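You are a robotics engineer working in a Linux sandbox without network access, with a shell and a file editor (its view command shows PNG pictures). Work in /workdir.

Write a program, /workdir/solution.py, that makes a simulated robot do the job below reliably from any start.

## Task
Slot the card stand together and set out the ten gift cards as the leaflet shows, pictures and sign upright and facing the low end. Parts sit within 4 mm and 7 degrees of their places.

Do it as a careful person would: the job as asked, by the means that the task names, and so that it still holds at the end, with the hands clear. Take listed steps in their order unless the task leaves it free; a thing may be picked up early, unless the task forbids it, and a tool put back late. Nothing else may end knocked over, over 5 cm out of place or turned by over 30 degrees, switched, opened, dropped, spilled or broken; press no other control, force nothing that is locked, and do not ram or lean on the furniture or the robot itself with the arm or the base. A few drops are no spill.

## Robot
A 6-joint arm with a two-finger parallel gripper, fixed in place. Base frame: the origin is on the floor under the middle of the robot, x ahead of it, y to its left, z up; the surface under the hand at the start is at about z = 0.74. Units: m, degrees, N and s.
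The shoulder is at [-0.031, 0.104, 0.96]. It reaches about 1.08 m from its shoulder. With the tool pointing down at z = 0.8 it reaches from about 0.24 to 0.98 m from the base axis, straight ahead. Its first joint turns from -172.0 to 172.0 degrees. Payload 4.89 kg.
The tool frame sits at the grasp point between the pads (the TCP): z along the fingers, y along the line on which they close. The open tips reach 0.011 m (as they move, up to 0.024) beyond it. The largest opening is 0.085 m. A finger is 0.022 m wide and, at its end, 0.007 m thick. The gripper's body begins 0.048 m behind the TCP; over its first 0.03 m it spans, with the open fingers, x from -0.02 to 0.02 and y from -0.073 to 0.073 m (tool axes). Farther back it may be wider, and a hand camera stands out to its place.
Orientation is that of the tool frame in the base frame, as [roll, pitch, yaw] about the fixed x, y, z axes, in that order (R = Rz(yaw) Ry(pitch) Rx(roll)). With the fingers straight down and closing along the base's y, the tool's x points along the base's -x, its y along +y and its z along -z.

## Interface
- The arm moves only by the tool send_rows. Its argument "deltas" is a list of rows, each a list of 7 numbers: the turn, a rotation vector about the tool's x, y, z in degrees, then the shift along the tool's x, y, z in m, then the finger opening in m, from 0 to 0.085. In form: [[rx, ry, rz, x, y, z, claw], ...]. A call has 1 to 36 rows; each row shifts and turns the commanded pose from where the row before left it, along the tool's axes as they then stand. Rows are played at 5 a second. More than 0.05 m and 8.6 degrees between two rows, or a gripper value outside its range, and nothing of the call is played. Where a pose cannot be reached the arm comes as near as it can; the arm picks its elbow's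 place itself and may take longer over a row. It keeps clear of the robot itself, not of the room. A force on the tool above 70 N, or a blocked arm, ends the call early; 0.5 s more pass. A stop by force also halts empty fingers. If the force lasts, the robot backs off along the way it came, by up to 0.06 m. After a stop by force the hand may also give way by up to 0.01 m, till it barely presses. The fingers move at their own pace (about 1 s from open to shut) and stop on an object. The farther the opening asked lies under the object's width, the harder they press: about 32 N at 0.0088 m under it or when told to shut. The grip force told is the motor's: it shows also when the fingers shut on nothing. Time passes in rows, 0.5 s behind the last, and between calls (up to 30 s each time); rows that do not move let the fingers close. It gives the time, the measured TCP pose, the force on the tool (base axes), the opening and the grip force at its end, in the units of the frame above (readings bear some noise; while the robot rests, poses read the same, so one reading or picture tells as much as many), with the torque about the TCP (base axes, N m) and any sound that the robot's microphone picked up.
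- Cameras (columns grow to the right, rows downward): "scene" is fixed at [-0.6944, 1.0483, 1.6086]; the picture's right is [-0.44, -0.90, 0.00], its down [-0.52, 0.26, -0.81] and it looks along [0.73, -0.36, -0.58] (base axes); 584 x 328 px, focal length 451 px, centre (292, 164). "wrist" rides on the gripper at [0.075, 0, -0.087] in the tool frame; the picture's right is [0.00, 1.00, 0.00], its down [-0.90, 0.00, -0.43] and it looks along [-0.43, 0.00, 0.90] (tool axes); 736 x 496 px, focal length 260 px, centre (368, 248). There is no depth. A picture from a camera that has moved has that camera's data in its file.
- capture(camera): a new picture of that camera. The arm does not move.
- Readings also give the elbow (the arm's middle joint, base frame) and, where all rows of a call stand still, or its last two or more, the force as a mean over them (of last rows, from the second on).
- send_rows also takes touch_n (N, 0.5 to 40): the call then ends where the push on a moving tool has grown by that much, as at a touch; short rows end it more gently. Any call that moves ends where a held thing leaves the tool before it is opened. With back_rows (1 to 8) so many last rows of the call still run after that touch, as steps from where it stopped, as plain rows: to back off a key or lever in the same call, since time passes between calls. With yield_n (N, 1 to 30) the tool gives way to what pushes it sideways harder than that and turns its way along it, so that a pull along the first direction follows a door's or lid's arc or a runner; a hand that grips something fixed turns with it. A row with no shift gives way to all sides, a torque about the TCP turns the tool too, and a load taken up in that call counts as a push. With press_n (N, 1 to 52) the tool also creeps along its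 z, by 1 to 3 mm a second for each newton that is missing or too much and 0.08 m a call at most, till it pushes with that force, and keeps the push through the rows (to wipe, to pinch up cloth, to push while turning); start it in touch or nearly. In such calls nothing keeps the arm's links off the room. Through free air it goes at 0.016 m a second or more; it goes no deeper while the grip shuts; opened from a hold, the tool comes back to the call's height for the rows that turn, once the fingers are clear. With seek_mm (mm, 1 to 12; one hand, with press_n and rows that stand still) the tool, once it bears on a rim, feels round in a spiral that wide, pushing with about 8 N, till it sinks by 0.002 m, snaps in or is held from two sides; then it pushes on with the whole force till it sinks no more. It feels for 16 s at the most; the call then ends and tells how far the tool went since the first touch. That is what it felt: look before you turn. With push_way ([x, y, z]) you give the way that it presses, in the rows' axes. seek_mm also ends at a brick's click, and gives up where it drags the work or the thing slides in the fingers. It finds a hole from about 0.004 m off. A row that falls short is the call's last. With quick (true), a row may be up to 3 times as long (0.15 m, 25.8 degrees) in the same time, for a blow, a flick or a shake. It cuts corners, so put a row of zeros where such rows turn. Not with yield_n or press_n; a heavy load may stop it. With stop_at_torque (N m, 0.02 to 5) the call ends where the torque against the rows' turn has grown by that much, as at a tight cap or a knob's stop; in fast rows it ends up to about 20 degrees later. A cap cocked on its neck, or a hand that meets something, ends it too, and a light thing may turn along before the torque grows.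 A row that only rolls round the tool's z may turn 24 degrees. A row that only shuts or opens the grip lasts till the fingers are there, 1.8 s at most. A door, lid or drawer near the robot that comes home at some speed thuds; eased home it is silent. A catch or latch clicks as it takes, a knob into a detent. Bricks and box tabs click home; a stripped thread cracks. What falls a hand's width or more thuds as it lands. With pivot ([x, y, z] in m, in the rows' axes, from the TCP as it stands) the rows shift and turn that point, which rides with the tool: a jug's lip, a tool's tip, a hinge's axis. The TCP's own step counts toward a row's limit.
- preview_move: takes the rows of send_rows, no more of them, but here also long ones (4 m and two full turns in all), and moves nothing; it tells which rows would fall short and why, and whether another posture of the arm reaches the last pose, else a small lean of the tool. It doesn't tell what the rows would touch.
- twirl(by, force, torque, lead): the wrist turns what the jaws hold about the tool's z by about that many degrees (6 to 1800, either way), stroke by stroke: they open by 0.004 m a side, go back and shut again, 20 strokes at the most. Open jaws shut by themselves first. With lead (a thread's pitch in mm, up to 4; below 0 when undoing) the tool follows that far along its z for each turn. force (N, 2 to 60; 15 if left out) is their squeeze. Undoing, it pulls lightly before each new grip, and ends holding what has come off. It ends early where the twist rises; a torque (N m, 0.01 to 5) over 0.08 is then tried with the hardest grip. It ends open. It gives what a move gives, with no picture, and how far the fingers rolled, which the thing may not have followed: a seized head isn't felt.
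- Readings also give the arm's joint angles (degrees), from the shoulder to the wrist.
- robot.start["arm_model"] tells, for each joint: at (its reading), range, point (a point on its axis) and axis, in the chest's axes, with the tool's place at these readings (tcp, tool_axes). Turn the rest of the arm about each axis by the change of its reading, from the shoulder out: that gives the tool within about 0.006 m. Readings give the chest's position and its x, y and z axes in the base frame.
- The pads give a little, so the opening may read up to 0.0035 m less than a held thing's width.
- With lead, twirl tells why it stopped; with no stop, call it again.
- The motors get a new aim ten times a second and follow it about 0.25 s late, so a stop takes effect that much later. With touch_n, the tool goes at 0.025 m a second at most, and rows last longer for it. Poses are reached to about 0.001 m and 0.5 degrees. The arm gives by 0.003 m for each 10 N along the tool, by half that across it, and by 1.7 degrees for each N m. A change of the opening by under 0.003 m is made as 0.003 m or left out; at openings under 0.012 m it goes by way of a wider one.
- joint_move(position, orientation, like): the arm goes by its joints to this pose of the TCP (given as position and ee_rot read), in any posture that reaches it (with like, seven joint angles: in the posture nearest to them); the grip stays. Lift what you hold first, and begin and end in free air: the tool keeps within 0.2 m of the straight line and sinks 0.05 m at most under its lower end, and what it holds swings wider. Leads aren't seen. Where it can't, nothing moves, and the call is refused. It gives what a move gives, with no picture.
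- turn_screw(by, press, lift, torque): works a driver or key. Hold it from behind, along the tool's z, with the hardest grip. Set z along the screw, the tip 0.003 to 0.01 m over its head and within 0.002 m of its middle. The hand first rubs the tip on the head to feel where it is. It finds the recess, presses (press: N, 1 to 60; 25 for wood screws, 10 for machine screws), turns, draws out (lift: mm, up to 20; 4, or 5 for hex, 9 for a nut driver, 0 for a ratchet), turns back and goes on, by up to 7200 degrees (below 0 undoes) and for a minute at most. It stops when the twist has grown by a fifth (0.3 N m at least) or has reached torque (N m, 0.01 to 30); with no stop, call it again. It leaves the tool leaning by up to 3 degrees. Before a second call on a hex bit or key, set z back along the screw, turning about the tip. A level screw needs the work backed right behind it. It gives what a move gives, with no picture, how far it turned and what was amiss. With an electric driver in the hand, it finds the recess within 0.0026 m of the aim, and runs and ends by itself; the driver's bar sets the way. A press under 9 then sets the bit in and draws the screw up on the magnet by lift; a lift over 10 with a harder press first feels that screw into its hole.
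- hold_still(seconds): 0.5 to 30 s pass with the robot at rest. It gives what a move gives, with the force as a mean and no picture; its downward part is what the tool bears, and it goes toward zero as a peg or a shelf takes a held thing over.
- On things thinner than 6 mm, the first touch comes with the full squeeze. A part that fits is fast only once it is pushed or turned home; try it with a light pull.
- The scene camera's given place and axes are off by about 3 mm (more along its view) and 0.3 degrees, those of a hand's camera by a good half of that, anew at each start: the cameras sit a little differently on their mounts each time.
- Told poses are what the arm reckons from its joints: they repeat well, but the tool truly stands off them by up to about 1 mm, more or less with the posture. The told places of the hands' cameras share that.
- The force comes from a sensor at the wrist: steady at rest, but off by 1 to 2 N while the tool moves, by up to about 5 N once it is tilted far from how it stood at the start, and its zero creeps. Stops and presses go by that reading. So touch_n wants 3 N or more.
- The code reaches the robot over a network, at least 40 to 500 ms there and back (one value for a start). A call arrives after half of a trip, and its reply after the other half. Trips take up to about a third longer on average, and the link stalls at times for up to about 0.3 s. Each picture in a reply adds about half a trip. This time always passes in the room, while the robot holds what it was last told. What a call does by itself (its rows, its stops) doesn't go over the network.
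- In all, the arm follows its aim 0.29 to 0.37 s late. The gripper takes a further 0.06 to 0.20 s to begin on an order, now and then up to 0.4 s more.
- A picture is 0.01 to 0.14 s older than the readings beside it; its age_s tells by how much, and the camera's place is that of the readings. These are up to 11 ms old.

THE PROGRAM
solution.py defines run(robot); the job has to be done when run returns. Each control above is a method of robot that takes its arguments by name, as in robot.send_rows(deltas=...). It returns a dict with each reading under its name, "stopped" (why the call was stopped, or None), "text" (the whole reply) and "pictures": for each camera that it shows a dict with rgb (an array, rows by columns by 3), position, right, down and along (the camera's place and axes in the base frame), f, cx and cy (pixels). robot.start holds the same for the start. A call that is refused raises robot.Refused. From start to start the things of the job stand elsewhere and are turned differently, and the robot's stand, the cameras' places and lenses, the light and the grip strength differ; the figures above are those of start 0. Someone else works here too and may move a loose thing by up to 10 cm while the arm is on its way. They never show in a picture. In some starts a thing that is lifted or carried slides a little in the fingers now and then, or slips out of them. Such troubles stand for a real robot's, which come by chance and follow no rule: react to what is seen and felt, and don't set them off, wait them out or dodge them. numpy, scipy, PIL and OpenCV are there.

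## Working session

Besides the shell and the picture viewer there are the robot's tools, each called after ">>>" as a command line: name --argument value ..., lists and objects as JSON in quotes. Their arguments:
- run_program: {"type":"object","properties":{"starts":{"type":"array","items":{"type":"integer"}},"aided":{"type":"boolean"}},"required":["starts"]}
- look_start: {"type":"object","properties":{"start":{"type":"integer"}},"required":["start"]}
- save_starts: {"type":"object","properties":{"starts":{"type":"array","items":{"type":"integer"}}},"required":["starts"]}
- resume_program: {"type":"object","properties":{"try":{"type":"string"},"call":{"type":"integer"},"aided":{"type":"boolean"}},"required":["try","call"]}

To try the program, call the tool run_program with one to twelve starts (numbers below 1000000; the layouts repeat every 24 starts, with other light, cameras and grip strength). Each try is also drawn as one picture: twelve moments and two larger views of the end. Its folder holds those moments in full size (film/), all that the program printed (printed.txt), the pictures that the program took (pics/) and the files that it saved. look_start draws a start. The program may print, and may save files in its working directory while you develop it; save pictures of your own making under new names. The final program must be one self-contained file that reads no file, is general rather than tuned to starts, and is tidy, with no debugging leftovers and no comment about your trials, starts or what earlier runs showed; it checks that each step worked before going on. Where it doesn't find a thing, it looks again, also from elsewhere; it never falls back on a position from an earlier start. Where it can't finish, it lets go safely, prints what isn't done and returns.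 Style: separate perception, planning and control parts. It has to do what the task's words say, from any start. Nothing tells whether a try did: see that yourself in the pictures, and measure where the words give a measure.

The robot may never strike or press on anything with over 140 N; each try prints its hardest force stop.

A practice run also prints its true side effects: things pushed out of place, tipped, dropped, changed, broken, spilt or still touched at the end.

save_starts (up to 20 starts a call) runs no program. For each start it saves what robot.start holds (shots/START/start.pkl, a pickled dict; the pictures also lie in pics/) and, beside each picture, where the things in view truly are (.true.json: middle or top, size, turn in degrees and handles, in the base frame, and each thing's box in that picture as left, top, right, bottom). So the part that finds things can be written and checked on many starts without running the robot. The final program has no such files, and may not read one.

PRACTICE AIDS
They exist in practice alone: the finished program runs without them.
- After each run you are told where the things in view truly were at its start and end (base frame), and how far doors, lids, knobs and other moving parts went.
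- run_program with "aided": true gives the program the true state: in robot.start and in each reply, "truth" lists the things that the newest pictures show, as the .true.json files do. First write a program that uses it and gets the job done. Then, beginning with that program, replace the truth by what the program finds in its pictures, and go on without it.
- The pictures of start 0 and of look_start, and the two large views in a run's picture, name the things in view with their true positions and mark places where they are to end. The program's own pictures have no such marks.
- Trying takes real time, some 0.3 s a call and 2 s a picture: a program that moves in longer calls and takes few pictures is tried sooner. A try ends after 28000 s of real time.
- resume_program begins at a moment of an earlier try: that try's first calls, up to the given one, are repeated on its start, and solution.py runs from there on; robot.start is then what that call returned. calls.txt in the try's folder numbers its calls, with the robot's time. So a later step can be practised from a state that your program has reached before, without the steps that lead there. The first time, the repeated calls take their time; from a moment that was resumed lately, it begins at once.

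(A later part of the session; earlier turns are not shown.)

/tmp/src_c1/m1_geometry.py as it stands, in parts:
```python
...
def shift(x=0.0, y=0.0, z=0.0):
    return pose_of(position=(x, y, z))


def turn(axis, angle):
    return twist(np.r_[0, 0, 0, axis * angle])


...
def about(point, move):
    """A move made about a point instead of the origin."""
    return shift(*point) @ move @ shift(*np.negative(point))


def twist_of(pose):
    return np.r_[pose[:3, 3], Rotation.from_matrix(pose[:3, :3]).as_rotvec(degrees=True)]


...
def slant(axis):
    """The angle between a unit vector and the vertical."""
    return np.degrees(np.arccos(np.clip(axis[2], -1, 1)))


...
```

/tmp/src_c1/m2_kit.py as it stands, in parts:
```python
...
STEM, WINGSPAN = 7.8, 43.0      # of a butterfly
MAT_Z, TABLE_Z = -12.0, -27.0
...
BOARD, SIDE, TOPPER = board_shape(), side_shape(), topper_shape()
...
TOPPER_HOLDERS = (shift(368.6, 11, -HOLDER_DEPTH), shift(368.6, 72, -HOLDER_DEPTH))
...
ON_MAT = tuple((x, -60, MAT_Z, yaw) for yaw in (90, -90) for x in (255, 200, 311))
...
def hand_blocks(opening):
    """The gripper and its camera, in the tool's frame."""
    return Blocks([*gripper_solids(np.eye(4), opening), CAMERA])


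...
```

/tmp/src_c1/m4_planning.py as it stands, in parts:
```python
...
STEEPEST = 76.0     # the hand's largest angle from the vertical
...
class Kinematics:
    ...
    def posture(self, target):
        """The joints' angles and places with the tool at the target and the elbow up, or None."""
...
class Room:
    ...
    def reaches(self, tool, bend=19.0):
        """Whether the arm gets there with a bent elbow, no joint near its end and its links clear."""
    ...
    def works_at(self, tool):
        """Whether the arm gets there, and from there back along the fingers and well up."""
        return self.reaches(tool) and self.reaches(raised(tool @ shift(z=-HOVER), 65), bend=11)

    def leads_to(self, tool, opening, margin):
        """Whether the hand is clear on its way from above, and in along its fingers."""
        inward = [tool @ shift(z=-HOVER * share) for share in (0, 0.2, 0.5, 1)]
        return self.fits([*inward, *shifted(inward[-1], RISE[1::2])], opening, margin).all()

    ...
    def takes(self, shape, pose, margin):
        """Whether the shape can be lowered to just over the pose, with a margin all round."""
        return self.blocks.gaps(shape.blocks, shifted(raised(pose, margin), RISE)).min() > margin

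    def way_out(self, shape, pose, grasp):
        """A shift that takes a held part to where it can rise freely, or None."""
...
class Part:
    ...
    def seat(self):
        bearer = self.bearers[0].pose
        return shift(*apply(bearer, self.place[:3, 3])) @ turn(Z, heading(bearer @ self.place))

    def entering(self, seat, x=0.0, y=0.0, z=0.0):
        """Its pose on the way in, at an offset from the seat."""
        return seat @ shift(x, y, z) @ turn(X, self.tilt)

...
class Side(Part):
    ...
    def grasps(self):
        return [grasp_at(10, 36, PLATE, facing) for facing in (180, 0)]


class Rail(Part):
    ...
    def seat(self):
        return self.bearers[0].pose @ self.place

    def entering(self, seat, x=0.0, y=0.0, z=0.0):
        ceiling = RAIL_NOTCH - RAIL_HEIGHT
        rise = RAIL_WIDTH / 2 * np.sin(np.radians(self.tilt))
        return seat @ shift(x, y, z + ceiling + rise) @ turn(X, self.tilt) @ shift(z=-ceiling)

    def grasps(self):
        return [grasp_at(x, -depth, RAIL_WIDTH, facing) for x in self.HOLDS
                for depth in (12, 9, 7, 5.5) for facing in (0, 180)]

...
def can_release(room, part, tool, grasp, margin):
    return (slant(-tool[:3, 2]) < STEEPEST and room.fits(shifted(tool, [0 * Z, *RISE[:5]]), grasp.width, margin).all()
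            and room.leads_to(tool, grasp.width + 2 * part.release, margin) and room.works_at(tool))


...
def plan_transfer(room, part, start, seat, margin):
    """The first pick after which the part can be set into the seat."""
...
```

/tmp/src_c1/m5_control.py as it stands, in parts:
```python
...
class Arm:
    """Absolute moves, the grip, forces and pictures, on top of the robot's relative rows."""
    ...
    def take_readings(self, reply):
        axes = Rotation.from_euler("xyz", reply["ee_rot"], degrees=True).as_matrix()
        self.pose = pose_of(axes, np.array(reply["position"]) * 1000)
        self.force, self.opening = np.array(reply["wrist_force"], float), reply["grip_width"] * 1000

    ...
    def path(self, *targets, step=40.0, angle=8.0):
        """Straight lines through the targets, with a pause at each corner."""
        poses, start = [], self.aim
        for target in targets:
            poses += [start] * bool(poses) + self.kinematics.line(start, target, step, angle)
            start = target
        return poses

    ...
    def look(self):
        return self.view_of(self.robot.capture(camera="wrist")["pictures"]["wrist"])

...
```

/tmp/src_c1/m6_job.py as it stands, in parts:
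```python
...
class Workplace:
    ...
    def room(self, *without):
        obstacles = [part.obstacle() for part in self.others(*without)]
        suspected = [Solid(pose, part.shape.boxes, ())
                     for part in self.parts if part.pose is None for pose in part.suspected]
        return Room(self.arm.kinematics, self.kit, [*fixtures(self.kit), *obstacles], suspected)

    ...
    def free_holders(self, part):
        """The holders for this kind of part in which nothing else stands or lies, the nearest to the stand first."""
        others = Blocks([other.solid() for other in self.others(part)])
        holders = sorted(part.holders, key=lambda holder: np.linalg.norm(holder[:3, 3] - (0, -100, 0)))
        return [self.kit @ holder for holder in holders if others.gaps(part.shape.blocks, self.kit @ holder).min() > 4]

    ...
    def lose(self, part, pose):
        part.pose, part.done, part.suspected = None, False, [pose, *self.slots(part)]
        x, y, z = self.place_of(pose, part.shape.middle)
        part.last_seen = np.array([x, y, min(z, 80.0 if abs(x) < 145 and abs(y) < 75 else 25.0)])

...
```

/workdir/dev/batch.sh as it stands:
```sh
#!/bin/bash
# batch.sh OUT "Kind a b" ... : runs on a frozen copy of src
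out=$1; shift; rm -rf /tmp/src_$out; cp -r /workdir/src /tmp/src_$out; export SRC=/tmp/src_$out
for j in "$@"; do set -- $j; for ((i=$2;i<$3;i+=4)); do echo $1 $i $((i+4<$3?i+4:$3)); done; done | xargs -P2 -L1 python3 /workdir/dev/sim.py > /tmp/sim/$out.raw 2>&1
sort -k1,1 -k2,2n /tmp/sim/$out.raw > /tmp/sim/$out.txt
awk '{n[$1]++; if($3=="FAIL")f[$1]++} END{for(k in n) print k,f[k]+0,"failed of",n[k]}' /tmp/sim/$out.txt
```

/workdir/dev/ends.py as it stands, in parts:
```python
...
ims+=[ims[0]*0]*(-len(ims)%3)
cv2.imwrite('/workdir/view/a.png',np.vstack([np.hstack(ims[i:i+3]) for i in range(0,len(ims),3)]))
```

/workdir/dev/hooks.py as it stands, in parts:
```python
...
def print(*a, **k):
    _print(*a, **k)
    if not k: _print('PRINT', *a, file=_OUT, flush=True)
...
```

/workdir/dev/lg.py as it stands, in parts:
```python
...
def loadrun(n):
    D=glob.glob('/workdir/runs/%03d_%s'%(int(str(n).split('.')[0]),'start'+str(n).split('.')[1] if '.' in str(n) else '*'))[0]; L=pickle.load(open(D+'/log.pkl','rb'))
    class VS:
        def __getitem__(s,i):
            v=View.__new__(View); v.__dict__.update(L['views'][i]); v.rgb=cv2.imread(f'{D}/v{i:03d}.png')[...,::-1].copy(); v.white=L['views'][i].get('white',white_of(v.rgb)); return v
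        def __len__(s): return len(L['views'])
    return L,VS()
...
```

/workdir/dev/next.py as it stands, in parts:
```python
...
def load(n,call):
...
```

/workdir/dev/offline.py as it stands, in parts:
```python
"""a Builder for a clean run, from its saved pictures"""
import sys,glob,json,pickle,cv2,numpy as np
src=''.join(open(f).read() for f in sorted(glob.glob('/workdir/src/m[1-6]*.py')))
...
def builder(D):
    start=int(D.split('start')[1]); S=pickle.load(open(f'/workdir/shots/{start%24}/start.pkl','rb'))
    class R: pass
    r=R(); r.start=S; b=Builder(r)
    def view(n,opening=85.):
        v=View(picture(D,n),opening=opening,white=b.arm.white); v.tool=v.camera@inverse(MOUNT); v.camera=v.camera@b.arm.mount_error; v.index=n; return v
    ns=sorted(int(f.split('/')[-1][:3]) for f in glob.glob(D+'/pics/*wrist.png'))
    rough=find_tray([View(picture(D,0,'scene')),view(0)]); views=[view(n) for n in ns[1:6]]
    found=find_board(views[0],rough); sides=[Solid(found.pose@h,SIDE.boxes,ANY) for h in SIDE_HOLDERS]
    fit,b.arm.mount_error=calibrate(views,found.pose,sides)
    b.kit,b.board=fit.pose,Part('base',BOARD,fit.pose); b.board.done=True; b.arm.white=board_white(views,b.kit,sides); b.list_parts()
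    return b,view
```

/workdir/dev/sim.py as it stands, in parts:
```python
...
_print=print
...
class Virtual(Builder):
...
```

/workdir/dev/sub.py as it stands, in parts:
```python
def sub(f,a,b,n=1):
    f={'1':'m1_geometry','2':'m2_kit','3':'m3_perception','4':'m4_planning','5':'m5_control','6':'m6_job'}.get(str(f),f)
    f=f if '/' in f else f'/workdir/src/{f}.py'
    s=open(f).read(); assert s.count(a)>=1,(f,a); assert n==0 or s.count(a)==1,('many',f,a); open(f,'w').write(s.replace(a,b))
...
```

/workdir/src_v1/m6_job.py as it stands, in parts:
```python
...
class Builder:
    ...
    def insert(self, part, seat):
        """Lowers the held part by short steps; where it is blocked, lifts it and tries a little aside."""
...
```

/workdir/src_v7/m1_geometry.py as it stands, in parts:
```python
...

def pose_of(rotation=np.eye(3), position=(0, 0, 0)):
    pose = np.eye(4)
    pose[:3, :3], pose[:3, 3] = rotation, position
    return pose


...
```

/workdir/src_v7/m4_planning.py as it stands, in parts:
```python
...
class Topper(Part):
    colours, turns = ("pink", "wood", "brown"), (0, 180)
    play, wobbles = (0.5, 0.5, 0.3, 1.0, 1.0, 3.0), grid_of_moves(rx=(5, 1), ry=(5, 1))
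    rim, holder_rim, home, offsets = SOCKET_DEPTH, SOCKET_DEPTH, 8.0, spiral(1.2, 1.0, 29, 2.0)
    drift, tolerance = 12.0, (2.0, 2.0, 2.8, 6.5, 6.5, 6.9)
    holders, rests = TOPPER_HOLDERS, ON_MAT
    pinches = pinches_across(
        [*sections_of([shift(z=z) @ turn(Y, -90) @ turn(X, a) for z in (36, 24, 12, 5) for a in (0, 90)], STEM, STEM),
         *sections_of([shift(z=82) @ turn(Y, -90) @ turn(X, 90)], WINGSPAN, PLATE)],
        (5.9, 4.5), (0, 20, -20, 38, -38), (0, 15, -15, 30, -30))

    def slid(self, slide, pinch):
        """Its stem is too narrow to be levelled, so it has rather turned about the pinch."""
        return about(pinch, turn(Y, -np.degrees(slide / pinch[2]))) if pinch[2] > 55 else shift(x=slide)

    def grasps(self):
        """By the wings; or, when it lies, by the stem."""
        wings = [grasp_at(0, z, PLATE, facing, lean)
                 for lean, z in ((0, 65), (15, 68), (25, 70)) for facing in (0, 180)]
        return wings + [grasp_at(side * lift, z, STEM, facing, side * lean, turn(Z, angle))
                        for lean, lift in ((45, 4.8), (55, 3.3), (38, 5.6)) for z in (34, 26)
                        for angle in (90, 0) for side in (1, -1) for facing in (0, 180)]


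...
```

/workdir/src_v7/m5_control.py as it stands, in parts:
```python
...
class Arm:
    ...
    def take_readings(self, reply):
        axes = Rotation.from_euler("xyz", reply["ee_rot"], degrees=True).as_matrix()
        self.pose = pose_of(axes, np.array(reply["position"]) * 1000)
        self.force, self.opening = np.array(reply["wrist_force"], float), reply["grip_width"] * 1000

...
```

```bash
cd /workdir; cat > /tmp/t60b.py <<'E'
exec(open('/workdir/dev/offline.py').read())
b,view=builder('/workdir/runs/025_start60')
for p in b.parts[:15]: p.pose=p.seat(); p.done=True
part=b.parts[15]
for n in (360,378):
  part.pose=pickle.load(open(f'/tmp/p{n}.pkl','rb')); room=b.room(part); H=b.free_holders(part); print(n,len(H))
  for g in part.grasps()[6:]:
    for angle in (0,180):
        start=part.pose@turn(Z,angle); tool=start@g.tool
        if slant(-tool[:3,2])>STEEPEST or abs(tool[2,1])>.3: continue
        rel=[can_release(room,part,part.entering(t)@g.tool,g,.3) for t in (*H,part.seat())]
        gaps=[room.blocks.gaps(hand_blocks(o),tool).min() for o in (g.width,g.width+6,g.width+24)]
        po=room.kinematics.posture(tool)
        print(twist_of(g.tool),angle,rel,np.array(gaps),room.leads_to(tool,g.width+6,.3),room.reaches(tool),room.works_at(tool),None if po is None else po[0].round(),room.way_out(part.shape,start,g))
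E
python3 /tmp/t60b.py
```

```text
360 1
[ -0.    21.9   51.1  100.84 100.84 -41.77] 0 [np.False_, False] [-7.85 -7.85 -7.85] False False False [  43.   50.   88.  148.  134. -103.] None
[   0.     21.9    51.1   100.84 -100.84   41.77] 0 [np.False_, False] [-18.57 -18.57 -18.57] False False False [ 43.  50.  88. 148. 134.  77.] None
[  -0.    -21.9    51.1  -100.84 -100.84  -41.77] 180 [np.True_, np.False_] [-18.57 -18.57 -18.57] False False False [ 43.  50.  88. 148. 134.  77.] None
[   0.    -21.9    51.1  -100.84  100.84   41.77] 180 [np.False_, np.True_] [-7.85 -7.85 -7.85] False False False [  43.   50.   88.  148.  134. -103.] None
[ -0.    21.9   43.1  100.84 100.84 -41.77] 0 [np.False_, False] [-2.2 -2.2 -2.2] False False False [  42.   50.   88.  149.  134. -104.] [ 0.  0. 18.]
[   0.     21.9    43.1   100.84 -100.84   41.77] 0 [np.False_, False] [-18.87 -18.87 -18.87] False False False [ 42.  50.  88. 149. 134.  76.] None
[  -0.    -21.9    43.1  -100.84 -100.84  -41.77] 180 [np.True_, np.False_] [-18.87 -18.87 -18.87] False False False [ 42.  50.  88. 149. 134.  76.] None
[   0.    -21.9    43.1  -100.84  100.84   41.77] 180 [np.False_, np.False_] [-2.2 -2.2 -2.2] False False False [  42.   50.   88.  149.  134. -104.] [ 0.  0. 18.]
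[ -0.    23.11  47.87  94.15  94.15 -49.01] 0 [np.False_, False] [0.85 0.82 1.49] True False False [  40.   47.   89.  145.  124. -104.] [ 0.  0. 18.]
[  0.    23.11  47.87  94.15 -94.15  49.01] 0 [np.False_, False] [-8.75 -8.75 -8.75] False False False [ 40.  47.  89. 145. 124.  76.] None
[ -0.   -23.11  47.87 -94.15 -94.15 -49.01] 180 [np.True_, np.False_] [-8.75 -8.75 -8.75] False False False [ 40.  47.  89. 145. 124.  76.] None
[  0.   -23.11  47.87 -94.15  94.15  49.01] 180 [np.False_, np.False_] [0.85 0.82 1.49] True False False [  40.   47.   89.  145.  124. -104.] [ 0.  0. 18.]
[ -0.    23.11  39.87  94.15  94.15 -49.01] 0 [np.False_, np.False_] [0.85 0.82 1.49] True True True [  39.   47.   89.  145.  124. -105.] [ 0.  0. 18.]
[  0.    23.11  39.87  94.15 -94.15  49.01] 0 [np.False_, False] [-8.76 -8.76 -8.76] False True True [ 39.  47.  89. 145. 124.  75.] None
[ -0.   -23.11  39.87 -94.15 -94.15 -49.01] 180 [np.True_, np.False_] [-8.76 -8.76 -8.76] False True True [ 39.  47.  89. 145. 124.  75.] None
[  0.   -23.11  39.87 -94.15  94.15  49.01] 180 [np.False_, np.False_] [0.85 0.82 1.49] True True True [  39.   47.   89.  145.  124. -105.] [ 0.  0. 18.]
[ -0.    20.49  53.05 105.38 105.38 -36.28] 0 [np.False_, False] [-22.58 -22.58 -22.58] False False False [  44.   53.   88.  150.  141. -102.] None
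[   0.     20.49   53.05  105.38 -105.38   36.28] 0 [np.False_, False] [-24. -24. -24.] False False False [ 44.  53.  88. 150. 141.  78.] None
[  -0.    -20.49   53.05 -105.38 -105.38  -36.28] 180 [np.True_, np.False_] [-24. -24. -24.] False False False [ 44.  53.  88. 150. 141.  78.] None
[   0.    -20.49   53.05 -105.38  105.38   36.28] 180 [np.True_, np.True_] [-22.58 -22.58 -22.58] False False False [  44.   53.   88.  150.  141. -102.] None
[ -0.    20.49  45.05 105.38 105.38 -36.28] 0 [np.False_, False] [-22.52 -22.52 -22.52] False False False [  44.   53.   88.  151.  141. -103.] None
[   0.     20.49   45.05  105.38 -105.38   36.28] 0 [np.False_, False] [-22.52 -22.52 -22.52] False False False [ 44.  53.  88. 151. 141.  77.] None
[  -0.    -20.49   45.05 -105.38 -105.38  -36.28] 180 [np.True_, np.False_] [-22.52 -22.52 -22.52] False False False [ 44.  53.  88. 151. 141.  77.] None
[   0.    -20.49   45.05 -105.38  105.38   36.28] 180 [np.True_, np.False_] [-22.52 -22.52 -22.52] False False False [  44.   53.   88.  151.  141. -103.] None
378 1
[ -0.    21.9   51.1  100.84 100.84 -41.77] 0 [np.False_, False] [0.99 0.98 1.64] True True False [ 31.  70.  32.  58. 100. -10.] [ 0.  0. 18.]
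[   0.     21.9    51.1   100.84 -100.84   41.77] 0 [np.False_, False] [0.99 0.98 1.64] True False False [ 31.  70.  32.  58. 100. 170.] [ 0.  0. 18.]
[  -0.    -21.9    51.1  -100.84 -100.84  -41.77] 180 [np.True_, np.False_] [0.99 0.98 1.64] True False False [ 31.  70.  32.  58. 100. 170.] [ 0.  0. 18.]
[   0.    -21.9    51.1  -100.84  100.84   41.77] 180 [np.False_, np.True_] [0.99 0.98 1.64] True True False [ 31.  70.  32.  58. 100. -10.] [ 0.  0. 18.]
[ -0.    21.9   43.1  100.84 100.84 -41.77] 0 [np.False_, False] [0.99 0.99 1.64] True True False [ 30.  68.  36.  60. 100. -11.] [ 0.  0. 18.]
[   0.     21.9    43.1   100.84 -100.84   41.77] 0 [np.False_, False] [0.99 0.99 1.64] True False False [ 30.  68.  36.  60. 100. 169.] [ 0.  0. 18.]
[  -0.    -21.9    43.1  -100.84 -100.84  -41.77] 180 [np.True_, np.False_] [0.99 0.99 1.64] True False False [ 30.  68.  36.  60. 100. 169.] [ 0.  0. 18.]
[   0.    -21.9    43.1  -100.84  100.84   41.77] 180 [np.False_, np.False_] [0.99 0.99 1.64] True True False [ 30.  68.  36.  60. 100. -11.] [ 0.  0. 18.]
[ -0.    23.11  47.87  94.15  94.15 -49.01] 0 [np.False_, False] [0.96 0.95 1.71] True True True [ 30.  60.  50.  76.  99. -13.] [ 0.  0. 18.]
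[  0.    23.11  47.87  94.15 -94.15  49.01] 0 [np.False_, False] [0.96 0.95 1.71] True False False [ 30.  60.  50.  76.  99. 167.] [ 0.  0. 18.]
[ -0.   -23.11  47.87 -94.15 -94.15 -49.01] 180 [np.True_, np.False_] [0.96 0.95 1.71] True False False [ 30.  60.  50.  76.  99. 167.] [ 0.  0. 18.]
[  0.   -23.11  47.87 -94.15  94.15  49.01] 180 [np.False_, np.False_] [0.96 0.95 1.71] True True True [ 30.  60.  50.  76.  99. -13.] [ 0.  0. 18.]
[ -0.    23.11  39.87  94.15  94.15 -49.01] 0 [np.False_, np.False_] [0.96 0.95 1.71] True True True [ 30.  59.  53.  77.  99. -13.] [ 0.  0. 18.]
[  0.    23.11  39.87  94.15 -94.15  49.01] 0 [np.False_, False] [0.96 0.95 1.71] True False False [ 30.  59.  53.  77.  99. 167.] [ 0.  0. 18.]
[ -0.   -23.11  39.87 -94.15 -94.15 -49.01] 180 [np.True_, np.False_] [0.96 0.95 1.71] True False False [ 30.  59.  53.  77.  99. 167.] [ 0.  0. 18.]
[  0.   -23.11  39.87 -94.15  94.15  49.01] 180 [np.False_, np.False_] [0.96 0.95 1.71] True True True [ 30.  59.  53.  77.  99. -13.] [ 0.  0. 18.]
[ -0.    20.49  53.05 105.38 105.38 -36.28] 0 [np.False_, False] [0.9  0.9  1.46] True False False [ 31.  83.   7.  39. 101.  -9.] [ 0.  0. 18.]
[   0.     20.49   53.05  105.38 -105.38   36.28] 0 [np.False_, False] [-8.18 -8.18 -8.18] False False False [ 31.  83.   7.  39. 101. 171.] None
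[  -0.    -20.49   53.05 -105.38 -105.38  -36.28] 180 [np.True_, np.False_] [-8.18 -8.18 -8.18] False False False [ 31.  83.   7.  39. 101. 171.] None
[   0.    -20.49   53.05 -105.38  105.38   36.28] 180 [np.True_, np.True_] [0.9  0.9  1.46] True False False [ 31.  83.   7.  39. 101.  -9.] [ 0.  0. 18.]
[ -0.    20.49  45.05 105.38 105.38 -36.28] 0 [np.False_, False] [0.9  0.9  1.46] True False False [ 31.  78.  17.  45. 101.  -9.] [ 0.  0. 18.]
[   0.     20.49   45.05  105.38 -105.38   36.28] 0 [np.False_, False] [-8.18 -8.18 -8.18] False False False [ 31.  78.  17.  45. 101. 171.] None
[  -0.    -20.49   45.05 -105.38 -105.38  -36.28] 180 [np.True_, np.False_] [-8.18 -8.18 -8.18] False False False [ 31.  78.  17.  45. 101. 171.] None
[   0.    -20.49   45.05 -105.38  105.38   36.28] 180 [np.True_, np.False_] [0.9  0.9  1.46] True False False [ 31.  78.  17.  45. 101.  -9.] [ 0.  0. 18.]
```

```bash
cd /workdir; grep -H "butterfly" runs/*/printed.txt | grep -v "^.*==" | cut -c1-140 | tail -40; echo; grep -H -A8 "== .* butterfly \(lay_down\|move\)" runs/*/notes.txt | grep "grasp\|gripped\|lifted" | grep -v "  0.  *0.  *8[0-9]\.\| 6\.[0-9]* \| 5\.[0-9]* " | grep "21.9\|23.1\|20.4\|gripped\|lifted" | cut -c1-200 | tail -40
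```

```text
runs/018_start3/printed.txt:left butterfly: the left butterfly is not where it should be
runs/018_start3/printed.txt:right butterfly: the right butterfly is not where it should be
runs/018_start3/printed.txt:right butterfly: the right butterfly was not found
runs/018_start3/printed.txt:not done: ['red card', 'black card', 'white card', 'left butterfly', 'right butterfly', 'sign']
runs/018_start6/printed.txt:not done: ['socket rail', 'four slot rail', 'three slot rail', 'red card', 'black card', 'white card', 'blue car
runs/021_start4/printed.txt:left butterfly: it slipped out of the fingers
runs/021_start4/printed.txt:right butterfly: it slipped out of the fingers
runs/021_start4/printed.txt:not done: ['left butterfly', 'right butterfly']
runs/021_start7/printed.txt:left butterfly: it slipped out of the fingers
runs/021_start7/printed.txt:left butterfly: it was not found
runs/021_start7/printed.txt:left butterfly: it was not found
runs/021_start7/printed.txt:right butterfly: it slipped out of the fingers
runs/021_start7/printed.txt:right butterfly: it was not found
runs/021_start7/printed.txt:not done: ['pink card', 'yellow card', 'left butterfly', 'right butterfly']
runs/021_start9/printed.txt:left butterfly: it is no longer where it was
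runs/021_start9/printed.txt:not done: ['socket rail', 'four slot rail', 'red card', 'black card', 'white card', 'blue card', 'purple card', 
runs/023_start28/printed.txt:left butterfly: it is not where it should be
runs/023_start28/printed.txt:left butterfly: it was not found
runs/023_start28/printed.txt:left butterfly: it was not found
runs/023_start28/printed.txt:left butterfly: it was not found
runs/023_start28/printed.txt:not done: ['left butterfly']
runs/023_start30/printed.txt:not done: ['socket rail', 'red card', 'black card', 'white card', 'left butterfly', 'right butterfly', 'sign']
runs/023_start31/printed.txt:left butterfly: it slipped out of the fingers
runs/023_start31/printed.txt:not done: ['left butterfly']
runs/023_start36/printed.txt:not done: ['right side', 'socket rail', 'four slot rail', 'three slot rail', 'red card', 'black card', 'white c
runs/024_start40/printed.txt:right butterfly: it does not go in
runs/024_start40/printed.txt:left butterfly: it is not where it should be
runs/024_start40/printed.txt:left butterfly: it is no longer where it was
runs/024_start40/printed.txt:not done: socket rail, red card, black card, white card, blue card, purple card, orange card, teal card, yellow
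runs/024_start41/printed.txt:left butterfly: it is no longer where it was
runs/024_start41/printed.txt:not done: left side, right side, socket rail, four slot rail, three slot rail, red card, black card, white card
runs/024_start43/printed.txt:left butterfly: it is not where it should be
runs/024_start43/printed.txt:not done: left butterfly
runs/024_start49/printed.txt:left butterfly: it is not where it should be
runs/024_start50/printed.txt:left butterfly: it slipped out of the fingers
runs/024_start50/printed.txt:right butterfly: it does not go in
runs/025_start60/printed.txt:left butterfly: it slipped out of the fingers
runs/025_start60/printed.txt:left butterfly: the fingers did not close on it
runs/025_start60/printed.txt:not done: left butterfly

runs/024_start40/notes.txt-   lifted 5.8999999999999995
runs/024_start40/notes.txt-   gripped 8.1 [0.8 1.1 0.5]
runs/024_start40/notes.txt-   lifted 8.1
runs/024_start40/notes.txt-   gripped 8.1 [0.6 0.6 0.1]
runs/024_start40/notes.txt-   lifted 8.1
runs/024_start40/notes.txt-   gripped 8.1 [ 0.7 -0.1  0.3]
runs/024_start40/notes.txt-   lifted 8.1
runs/024_start40/notes.txt-   gripped 8.1 [0.6 0.7 0.8]
runs/024_start40/notes.txt-   lifted 8.1
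runs/024_start40/notes.txt-   gripped 8.1 [0.8 0.6 1.3]
runs/024_start40/notes.txt-   lifted 8.1
runs/024_start40/notes.txt-   gripped 8.1 [0.7 0.6 0.8]
runs/024_start40/notes.txt-   lifted 8.1
runs/024_start40/notes.txt-   gripped 8.1 [1.  1.1 0.7]
runs/024_start40/notes.txt-   lifted 8.1
runs/024_start40/notes.txt-   gripped 8.1 [0.7 0.  0.8]
runs/024_start40/notes.txt-   lifted 8.1
runs/024_start40/notes.txt-   gripped 8.1 [0.3 0.5 1.1]
runs/024_start40/notes.txt-   lifted 8.1
runs/024_start40/notes.txt-   gripped 8.1 [1.1 0.1 0.8]
runs/024_start40/notes.txt-   lifted 8.1
runs/024_start49/notes.txt-   grasp [-21.9  -0.   51.1   0.  135.    0. ] 31.8 way [-7.03  8.33 34.31] 1 False
runs/024_start49/notes.txt-   gripped 8.0 [ 1.   1.2 -1.1]
runs/024_start49/notes.txt-   lifted 8.0
runs/024_start50/notes.txt-   gripped 8.1 [-1.  -0.7  1. ]
runs/024_start50/notes.txt-   lifted 8.1
runs/024_start50/notes.txt-   gripped 8.1 [-0.8 -0.8  1. ]
runs/024_start50/notes.txt-   lifted 8.1
runs/024_start50/notes.txt-   gripped 8.1 [-1.  -0.8  1.2]
runs/024_start50/notes.txt-   lifted 8.1
runs/024_start50/notes.txt-   grasp [   0.    -20.49   53.05 -105.38  105.38   36.28] 31.8 way [ 0.  0. 18.] 1 False
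runs/024_start50/notes.txt-   gripped 8.1 [-1.6 -0.7  1.7]
runs/024_start50/notes.txt-   lifted 8.1
runs/024_start50/notes.txt-   grasp [-21.9  -0.   51.1   0.  135.    0. ] 31.8 way [ 0.  0. 18.] 1 False
runs/024_start50/notes.txt-   gripped 8.1 [-1.4 -0.8  1.5]
runs/024_start50/notes.txt-   lifted 8.1
```

>>> save_starts --starts '[60]'

```text
shots/60: start.pkl, pics/000_scene.true.json, pics/000_wrist.true.json
```

```bash
cd /workdir; cat > /tmp/rests.py <<'E'
import sys; sys.argv=['x']; __name__='m'
exec(open('/workdir/dev/sim.py').read())
out={}
for st in range(24):
    b=Virtual(st,np.random.default_rng(0))
    for p in b.parts[:15]: p.pose=p.seat(); p.done=True
    part=b.parts[15]; room=b.room(part); H=b.free_holders(part); row=''
    for x in (255,200,311):
        for yaw in (0,90,180,270):
            # wings toward yaw (0: +x, 90: +y)
            ok=[]
            for dx,dy,da in ((0,0,0),(6,6,8),(-6,6,-8),(0,-6,0)):
                pose=b.kit@shift(x+dx,-60+dy,MAT_Z+STEM/2)@turn(Z,yaw+da)@turn(Y,90)@turn(Z,90)@shift(*-TOPPER.middle)
                ok.append(room.takes(TOPPER,pose,4.) and any(plan_transfer(room,part,pose,t,.3) for t in H))
            row+=str(sum(map(bool,ok)))
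        row+=' '
    _print(st,twist_of(b.kit)[[0,1,5]],row,flush=True)
E
python3 /tmp/rests.py
```

```text
0 [328.7 653.6 -45. ] 2404 3004 4104 
1 [399.7 653.6 -45. ] 3404 3004 4304 
2 [364.7 617.6 -45. ] 3404 3004 4304 
3 [470.7 653.6 -45. ] 3104 3004 4304 
4 [694.2 329.5 -90. ] 1404 3004 3104 
5 [293.7 688.6 -45. ] 1404 3004 3104 
6 [364.7 617.6 -45. ] 3404 3004 4304 
7 [434.7 617.6 -45. ] 3404 3004 4304 
8 [293.7 688.6 -45. ] 1404 3004 3104 
9 [399.7 582.6 -45. ] 4404 3004 4304 
10 [328.7 653.6 -45. ] 2404 3004 4104 
11 [364.7 688.6 -45. ] 1404 3004 3104 
12 [470.7 653.6 -45. ] 3104 3004 4304 
13 [293.7 688.6 -45. ] 1404 3004 3104 
14 [364.7 688.6 -45. ] 1404 3004 3104 
15 [364.7 688.6 -45. ] 1404 3004 3104 
16 [293.7 618.6 -45. ] 3404 3004 4104 
17 [645.2 329.5 -90. ] 1404 3004 3104 
18 [293.7 688.6 -45. ] 1404 3004 3104 
19 [644.2 279.5 -90. ] 3404 3004 4104 
20 [694.2 329.5 -90. ] 1404 3004 3104 
21 [293.7 688.6 -45. ] 1404 3004 3104 
22 [293.7 618.6 -45. ] 3404 3004 4104 
23 [328.7 653.6 -45. ] 2404 3004 4104 
```

```bash
cd /workdir; python3 - <<'E'
import sys; sys.path.insert(0,'dev')
from sub import *
sub(4,'''    holders, rests = TOPPER_HOLDERS, ON_MAT
''','''    holders, rests = TOPPER_HOLDERS, [rest for rest in ON_MAT if rest[3] < 0]
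''')
sub(4,'''        return about(pinch, turn(Y, -np.degrees(slide / pinch[2]))) if pinch[2] > 55 else shift(x=slide)
''','''        return about(pinch, turn(Y, -np.degrees(slide / pinch[2]))) if pinch[2] > 55 else shift(x=slide)

    def resting(self, attitude):
        """Its wings point to the front, from where the arm has room to lean the hand over them."""
        return super().resting(attitude) if attitude[0, 2] > 0.5 else None
''')
E
sed -i 's#shots/{start%24}/start.pkl#shots/{start if os.path.exists(f"/workdir/shots/{start}") else start%24}/start.pkl#; s/^import sys,glob/import os,sys,glob/' dev/offline.py
cat > /tmp/mk60.py <<'E'
exec(open('/workdir/dev/offline.py').read())
import base64
b,view=builder('/workdir/runs/025_start60')
for p in b.parts[:15]: p.pose=p.seat(); p.done=True
part=b.parts[15]; b.lose(part,b.kit@shift(290,-60,0))
b.arm.claw=85.
plain = lambda o: {k: v for k, v in o.__dict__.items() if k not in ('robot', 'kinematics', 'shape', 'outline', 'bearers', 'place')}
c=dict(kit=b.kit, arm=plain(b.arm), kin=b.arm.kinematics.__dict__, board=b.board.pose, parts=[plain(p) for p in b.parts], call=304)
open('/workdir/dev/resume_state.py','w').write('\nRESUME = %r\n'%base64.b64encode(pickle.dumps(c))+'''
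_mb=make_builder
def make_builder(robot):
    b=_mb(robot); b.arm.take_readings(robot.start); b.arm.aim=b.arm.pose.copy(); b.arm.mounts=[]; return b
''')
E
python3 /tmp/mk60.py
cat > dev/peek.py <<'E'

_grip=Arm.grip
def _g(self,opening):
    if opening==0: self.look()
    _grip(self,opening)
    if opening==0: self.look()
Arm.grip=_g
E
./build.sh src/m6_job.py dev/hooks.py dev/resume_state.py dev/peek.py
```

```text
(no output)
```

>>> resume_program --try "025_start60" --call 304 --aided false

```text
start 60: the program ran to its end; ended at 1106 s after 125 calls; force stops 0; side effects: none; picture: runs/027_start60/film.png
truly, at the start (base frame, m): stepped side middle [0.291, 0.6, 0.814], turned -135.0 degrees; stepped side middle [0.416, 0.475, 0.814], turned 45.0 degrees; three slot rail middle [0.609, 0.431, 0.765], turned 45.0 degrees; four slot rail middle [0.648, 0.391, 0.765], turned 45.0 degrees; socket rail middle [0.569, 0.47, 0.765], turned 45.0 degrees; pink gift card middle [0.237, 0.894, 0.802], turned -45.0 degrees; green gift card middle [0.22, 0.736, 0.802], turned -45.0 degrees; yellow gift card middle [0.28, 0.938, 0.802], turned -45.0 degrees; blue gift card middle [0.176, 0.692, 0.802], turned -45.0 degrees; purple gift card middle [0.193, 0.85, 0.802], turned -45.0 degrees; orange gift card middle [0.351, 0.867, 0.802], turned -45.0 degrees; teal gift card middle [0.105, 0.763, 0.802], turned -45.0 degrees; red gift card middle [0.307, 0.823, 0.802], turned -45.0 degrees; black gift card middle [0.149, 0.806, 0.802], turned -45.0 degrees; white gift card middle [0.263, 0.78, 0.802], turned -45.0 degrees; stand sign middle [0.646, 0.306, 0.775], turned -135.0 degrees
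truly, at the end (base frame, m): stepped side middle [0.406, 0.73, 0.814], turned -45.0 degrees; stepped side middle [0.548, 0.589, 0.814], turned -45.0 degrees; three slot rail middle [0.444, 0.626, 0.785], turned -45.0 degrees; four slot rail middle [0.477, 0.66, 0.827], turned -45.0 degrees; socket rail middle [0.511, 0.693, 0.869], turned -45.0 degrees; pink gift card middle [0.396, 0.676, 0.826], turned -45.0 degrees; green gift card middle [0.445, 0.627, 0.826], turned -45.0 degrees; yellow gift card middle [0.495, 0.579, 0.826], turned -45.0 degrees; blue gift card middle [0.405, 0.735, 0.868], turned -45.0 degrees; purple gift card middle [0.453, 0.686, 0.868], turned -45.0 degrees; orange gift card middle [0.503, 0.637, 0.868], turned -45.0 degrees; teal gift card middle [0.551, 0.588, 0.868], turned -45.0 degrees; red gift card middle [0.463, 0.744, 0.91], turned -45.0 degrees; black gift card middle [0.511, 0.695, 0.91], turned -45.0 degrees; white gift card middle [0.561, 0.645, 0.91], turned -45.0 degrees; stand sign middle [0.418, 0.6, 0.775], turned -45.0 degrees
left butterfly: the fingers did not close on it
the stand is built and filled
calls 429 views 41 real 327
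```

```bash
cd /workdir; cp clean_025.py solution.py; grep -v "fit#\|audit" runs/027_start60/notes.txt | cut -c1-190 | head -70; cat dev/vs.py
```

```text
== left butterfly search call 304
   FOUND#0 left butterfly v 0 call 313 mid [ 256. -100.   -8.] normal slant 0 edges 0.86 evidence 0.96 TRUE []
== left butterfly move call 313
   grasp [  -0.    -21.9    51.1  -100.84 -100.84  -41.77] 31.8 way [ 0.  0. 18.] 1 False
   gripped 0.0 [-3.8  1.2  3.3]
PRINT left butterfly: the fingers did not close on it
== left butterfly search call 320
   FOUND#1 left butterfly v 6 call 328 mid [234. -41.  -8.] normal slant 0 edges 0.81 evidence 0.96 TRUE []
== left butterfly lay_down call 328
   grasp [  0.    22.18  36.    69.28 -69.28  69.28] 31.8 way [ 0.  0. 18.] 1 False
   gripped 7.9 [-1.1 -0.7  0.9]
   lifted 7.9
   lowered 0.0512335306177647
== left butterfly search call 338
   FOUND#2 left butterfly v 12 call 346 mid [255. -60.  -8.] normal slant 1 edges 0.86 evidence 0.98 TRUE []
== left butterfly move call 346
   grasp [  -0.    -21.9    51.1  -100.84 -100.84  -41.77] 31.8 way [ 0.  0. 18.] 1 False
   gripped 7.9 [-5.2  0.7  2.5]
   lifted 7.9
   feel 354 [ 0  0 -8] -> [-0.19  0.16 -0.44] F [-4.24 -2.55  3.2 ]
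   recognise left butterfly v 18 edges 0.88 0.85 evidence 0.72
released left butterfly [ 0.08  0.05  0.11 -0.22 -0.17  0.41] True
== left butterfly move call 359
   recognise left butterfly v 19 edges 0.91 0.88 evidence 0.76
   grasp [  6.25   0.    91.32 178.46   0.   -23.49] 30.0 way [-0.04  0.04 18.  ] 1 False
   gripped 5.8999999999999995 [-0.4 -0.5  0.9]
   lifted 5.8999999999999995
   feel 372 [ 0.  0. -8.] -> [0.13 0.13 0.24] F [ 0.35 -0.78  0.9 ]
   recognise left butterfly v 23 edges 0.97 0.96 evidence 0.24
released left butterfly [-0.17 -0.7   0.16 -0.05  0.2   0.97] True
== right butterfly move call 376
   recognise right butterfly v 24 edges 0.89 0.87 evidence 0.30
   grasp [  0.     0.    89.15 180.     0.     0.  ] 30.0 way [-0.  0. 18.] 1 False
   gripped 5.8999999999999995 [-0.4 -0.3  0.6]
   lifted 5.8999999999999995
   SLIDE#0 v28 [0.25] [0.87] injected None
   feel 397 [ 0.  0. -8.] -> [ 0.5  -0.16  0.14] F [-0.21 -1.2   1.  ]
   recognise right butterfly v 32 edges 0.83 0.79 evidence 0.31
released right butterfly [-0.08 -0.37  0.1  -0.08  0.39  0.92] True
== sign move call 401
   recognise sign v 33 edges 1.00 1.00 evidence 0.65
   grasp [  93.78   -0.     37.85   -0.   -125.     -0.  ] 30.0 way [ 0.01  0.01 18.  ] 1 False
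   gripped 5.8999999999999995 [-4.9  1.7  4.6]
   lifted 5.8999999999999995
   feel 414 [ 0  0 -8] -> [-0.28  0.52  4.06] F [ 1.63 -2.33 -0.5 ]
   feel 416 [ 0.  -7.5 -3. ] -> [ 0.04 -7.29 12.77] F [ 1.48 -2.62  0.  ]
   feel 418 [ 0.  0. -8.] -> [0.03 0.41 0.11] F [ 0.99 -2.69  0.3 ]
   drawn [0.6  0.27 0.11] [-1.1 -2.1 -0.6]
   recognise sign v 37 edges 1.00 1.00 evidence 0.58
released sign [ 1.02  0.14  0.1  -0.09  0.03  0.16] True
PRINT the stand is built and filled
PRINT calls 429 views 41 real 327
"""vs.py RUN.START 20,21,22 [cols] [scale] [crop x,y,z,half]: montage of views"""
from lg import *
L,V=loadrun(sys.argv[1]); ims=[]; cols=int(sys.argv[3]) if len(sys.argv)>3 else 2; sc=float(sys.argv[4]) if len(sys.argv)>4 else 1
kit=next(iter(L['checkpoints'].values()))['kit']
for i in map(int,sys.argv[2].split(',')):
    v=V[i]; im=v.rgb[...,::-1].copy()
    if len(sys.argv)>5:
        *p,h=map(float,sys.argv[5].split(',')); c=v.project(apply(kit,p))[0]; im=cv2.getRectSubPix(im,(int(2*h),int(1.5*h)),tuple(map(float,c)))
    im=cv2.resize(im,None,fx=sc,fy=sc,interpolation=cv2.INTER_CUBIC if sc>1 else cv2.INTER_AREA); cv2.putText(im,f'v{i}',(3,18),0,.6,(0,0,255),2); ims.append(im)
save(ims,cols)
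```

```bash
cd /workdir; python3 - <<'E'
import cv2,numpy as np
ims=[]
for i in (4,5,16,17):
    im=cv2.imread(f'runs/027_start60/v{i:03d}.png')[150:400,200:540]; im=cv2.resize(im,None,fx=2.2,fy=2.2,interpolation=cv2.INTER_CUBIC); cv2.putText(im,f'v{i}',(4,22),0,.8,(0,0,255),2); ims.append(im)
cv2.imwrite('view/a.png',np.vstack([np.hstack(ims[:2]),np.hstack(ims[2:])]))
import pickle,sys
sys.path.insert(0,'dev')
from lg import *
L,V=loadrun('27.60')
for i,(n,k,o) in enumerate(L['calls'][8:16]): print(i+305+8,n,len(k.get('deltas',[])),k.get('touch_n'),o['position'],o['ee_rot'],o['wrist_force'],o['grip_width'],o['stopped'])
for i,(n,k,o) in enumerate(L['calls'][42:48]): print(i+305+42,n,len(k.get('deltas',[])),k.get('touch_n'),o['position'],o['ee_rot'],o['wrist_force'],o['grip_width'],o['stopped'])
E
```

```text
Traceback (most recent call last):
  File "<stdin>", line 10, in <module>
KeyError: 'position'
```

View /workdir/view/a.png

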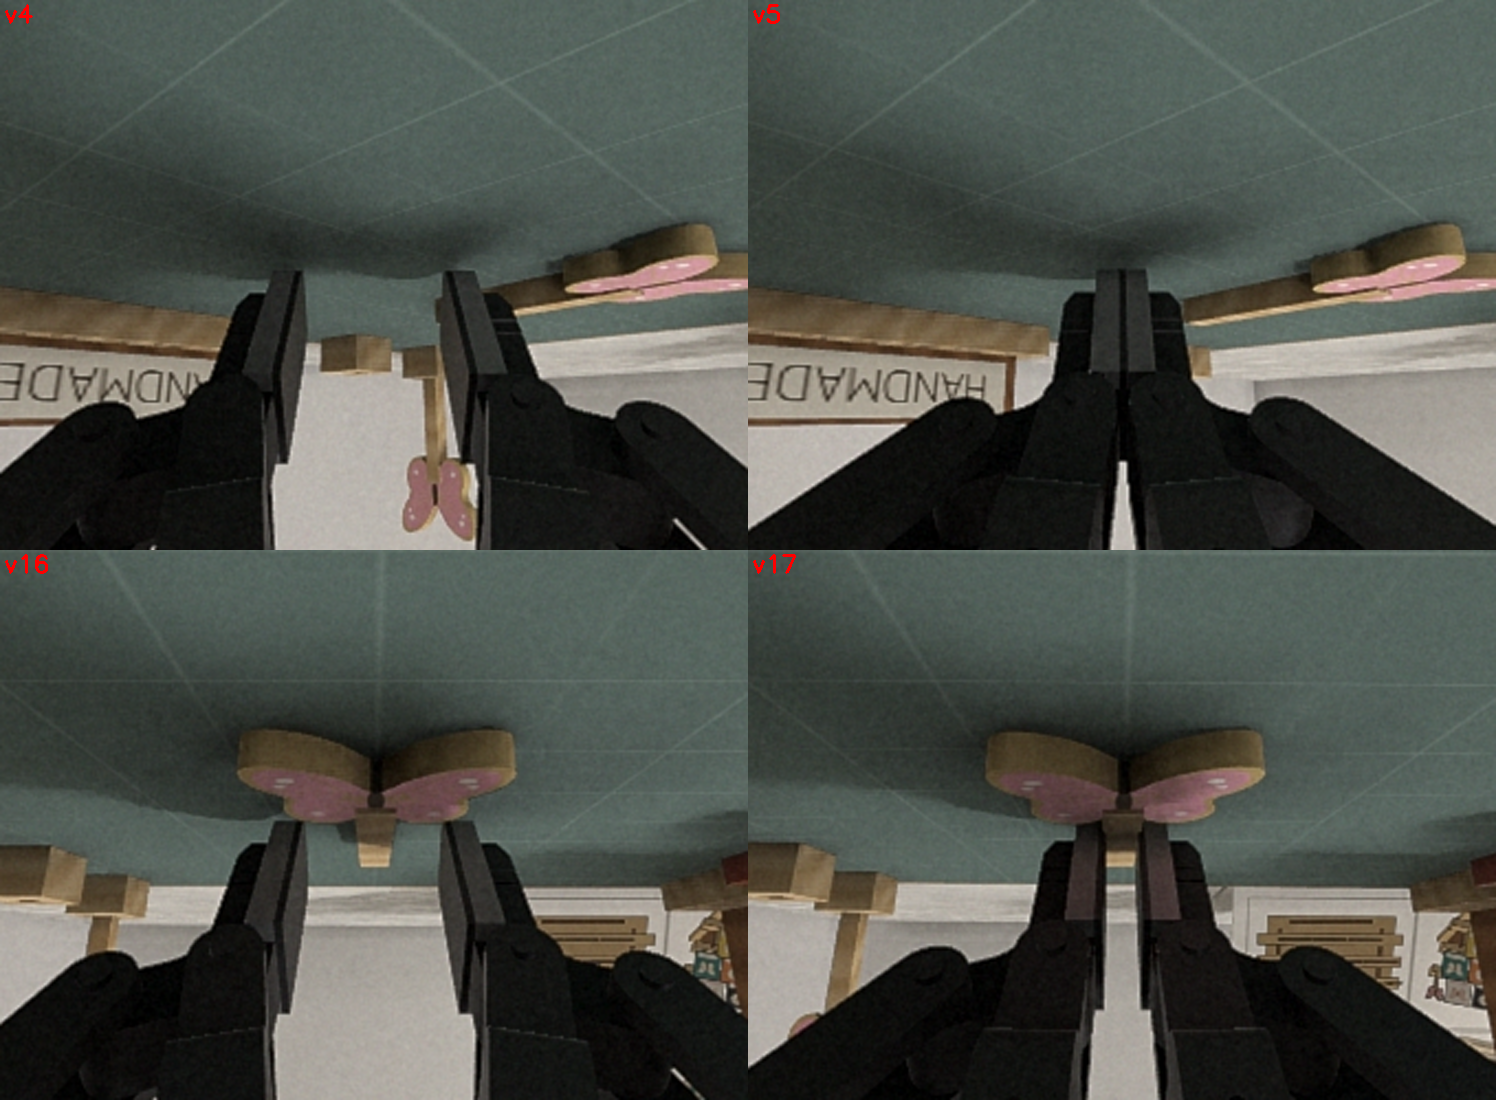

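```bash
cd /workdir; grep FAIL /tmp/sim/c1.txt | cut -c1-170; cat dev/simview.py dev/why.py dev/simlog.py; (dev/batch.sh t2 "Topper 0 80" >/tmp/sim/t2.sum 2>&1 &)
```

```text
Card 11 FAIL black card ([-28, 92, -1], 169, 101) ms NO PLAN ['black car'] 27N 13s
Card 18 FAIL blue card  ([-203, -8, 4], 153, 91) msRsUsRsDsRsDsDsDsDsDsDsD  ['blue card'] 30N 53s
Card 39 FAIL orange car ([3, 32, 45], 84, 6) msUsRss NO PLAN ['orange ca'] 29N 18s
Card 52 FAIL teal card  ([-22, -11, 32], 91, 90) ms NO PLAN ['teal card'] 28N 6s
Card 65 FAIL red card   ([-99, 134, 11], 29, 119) ms NO PLAN ['red card'] 26N 12s
Card 95 FAIL orange car ([-221, 87, -1], 153, 112) ms NO PLAN ['orange ca'] 29N 21s
Card 112 FAIL black card ([-242, -68, 32], 104, 14) ms NO PLAN ['black car', 'white car', 'sign'] 25N 36s
Card 123 FAIL teal card  ([-23, -109, -4], 170, 80) msDsDsDsDsDsDsDsDsDsDsDmsRsRsRsRsRsRsRsRsRsRsR  ['teal card', 'sign'] 28N 50s
Card 127 FAIL red card   ([-116, 145, -20], 9, 99) ms NO PLAN ['red card'] 26N 12s
Card 143 FAIL purple car ([-33, 34, 103], 123, 33) msRmRssssss no longer ['socket ra', 'four slot', 'orange ca'] 28N 13s
Card 145 FAIL teal card  ([-96, -78, 42], 90, 0) msRsRsRsRsRsRsRsRsRsRsR  ['teal card'] 28N 16s
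Card 148 FAIL teal card  ([61, -6, 20], 26, 64) ms NO PLAN ['teal card', 'green car', 'yellow ca'] 28N 13s
Card 157 FAIL white card ([114, 140, -12], 1, 91) ms NO PLAN ['white car'] 27N 12s
Card 162 FAIL red card   ([-113, 144, -21], 6, 96) ms NO PLAN ['red card'] 26N 13s
Card 173 FAIL red card   ([-69, 128, 5], 21, 111) ms NO PLAN ['red card'] 26N 10s
Card 197 FAIL yellow car ([58, -30, 68], 97, 16) msRmLssssssssssssRsRsssssssssssRsLsLsLsLsLsLsUssUssRsLsLsLsLsL no longer NO PLAN ['three slo', 'pink card', 'green car'] 
"""simview.py Card3 Rail7:12 ... : end (or frame) pictures; Card3/a-b: a film"""
import sys; sys.path.insert(0,'/workdir/dev')
from sim import *
ims=[]; opt=dict(a.split('=') for a in sys.argv[1:] if '=' in a)
for a in [a for a in sys.argv[1:] if '=' not in a]:
    k,seed,fr=re.match(r'([A-Za-z]+)(\d+)(?::(.*))?',a).groups(); log,film,q,falls=pickle.load(open(f'/tmp/sim/{k}{seed}.pkl','rb'))
    rng=np.random.default_rng(int(seed)); b=Virtual(int(rng.integers(24)),rng); i=int(rng.integers(*KINDS[k]))
    first=next((j for j,(n,_) in enumerate(film) if any('FOUND' in l for l in log[:n+1])),-1)
    idx=[first] if not fr else range(*map(int,fr.split('-'))) if '-' in fr[1:] else [int(fr)]
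    for j in idx:
        qq=film[j][1]; c=qq[7*i:7*i+3]*1000; c=apply(pose_of(Rotation.from_quat(qq[7*i+3:7*i+7],scalar_first=True).as_matrix(),c),b.parts[i].shape.middle)
        for az in opt.get('az','-120').split(','):
            im=draw(b.r,qq,c,float(az),float(opt.get('el',35)),float(opt.get('span',400))); cv2.putText(im,f'{k}{seed}:{j}',(3,14),0,.5,(0,0,255),1); ims.append(im)
montage(ims)
"""why.py Card18: state at the first NO PLAN"""
import sys; sys.path.insert(0,'/workdir/dev')
import sim; from sim import *
from builtins import print
k,seed=re.match(r'([A-Za-z]+)(\d+)',sys.argv[1]).groups()
orig=Builder.recovery
def rec(b,p,due):
    t0=time.time(); r=orig(b,p,due); print(p.name,r and r.func.__name__,'%.0fs'%(time.time()-t0),[l for l in LOG if 'blockers' in l][-1:])
    if r: return r
    near=[o for o in b.others(p,b.board) if not isinstance(o,Side)]
    for room,name in ((b.room(p),'all'),(b.room(p,*near),'bare')):
        if p.stands:
            picks=edge_picks(p.shape); c=collections.Counter()
            for q in picks:
                t=p.pose@q.tool
                if -t[2,2]<np.cos(np.radians(STEEPEST)): continue
                why='fits' if not room.fits(t,q.opening,.3)[0] else 'leads' if not room.leads_to(t,q.opening,.3) else 'reach' if not room.works_at(t) else 'swing' if not plan_swing(room,p,q._replace(start=p.pose,tool=t)) else 'OK'
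                c[why]+=1
            print(name,dict(c))
        c=collections.Counter()
        for g in p.pinches():
            t=p.pose@g.tool
            if -t[2,2]<.25: continue
            c['fits' if not room.fits(t,g.width,.2)[0] else 'leads' if not room.leads_to(t,g.width+2*p.gaps[-1],.3) else 'reach' if not room.works_at(t) else 'out' if room.way_out(p.shape,p.pose,g) is None else 'rest' if plan_rest(room,p,g,b.free_holders(p)) is None else 'OK']+=1
        print(name,'pinches',dict(c))
    sys.exit()
Builder.recovery=rec
print(summary(trial(k,int(seed))))
import pickle,sys,re
log,film,_,_=pickle.load(open(f'/tmp/sim/{sys.argv[1]}.pkl','rb')); seen=set(); out=[]
for i,l in enumerate(log):
    if 'NO PLAN' in l and l in seen or 'skipped' in l or (i+1<len(log) and 'skipped' in log[i+1]) or len(sys.argv)>3 and re.search(sys.argv[3],l): continue
    seen.add(l); out.append(f"{sum(n<=i for n,_ in film):3d} "+l.replace(' call 0','')[:600 if 'CRASH' in l else 140])
print('\n'.join(out[:int(sys.argv[2]) if len(sys.argv)>2 else 40]))
```

```bash
cd /workdir; for i in $(seq 110); do [ -s /tmp/sim/t2.sum ] && break; sleep 5; done; cat /tmp/sim/t2.sum; wc -l /tmp/sim/t2.raw; grep FAIL /tmp/sim/t2.raw | cut -c1-170; grep -c "L" /tmp/sim/t2.raw
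```

```text
Topper 0 failed of 80
80 /tmp/sim/t2.raw
11
```

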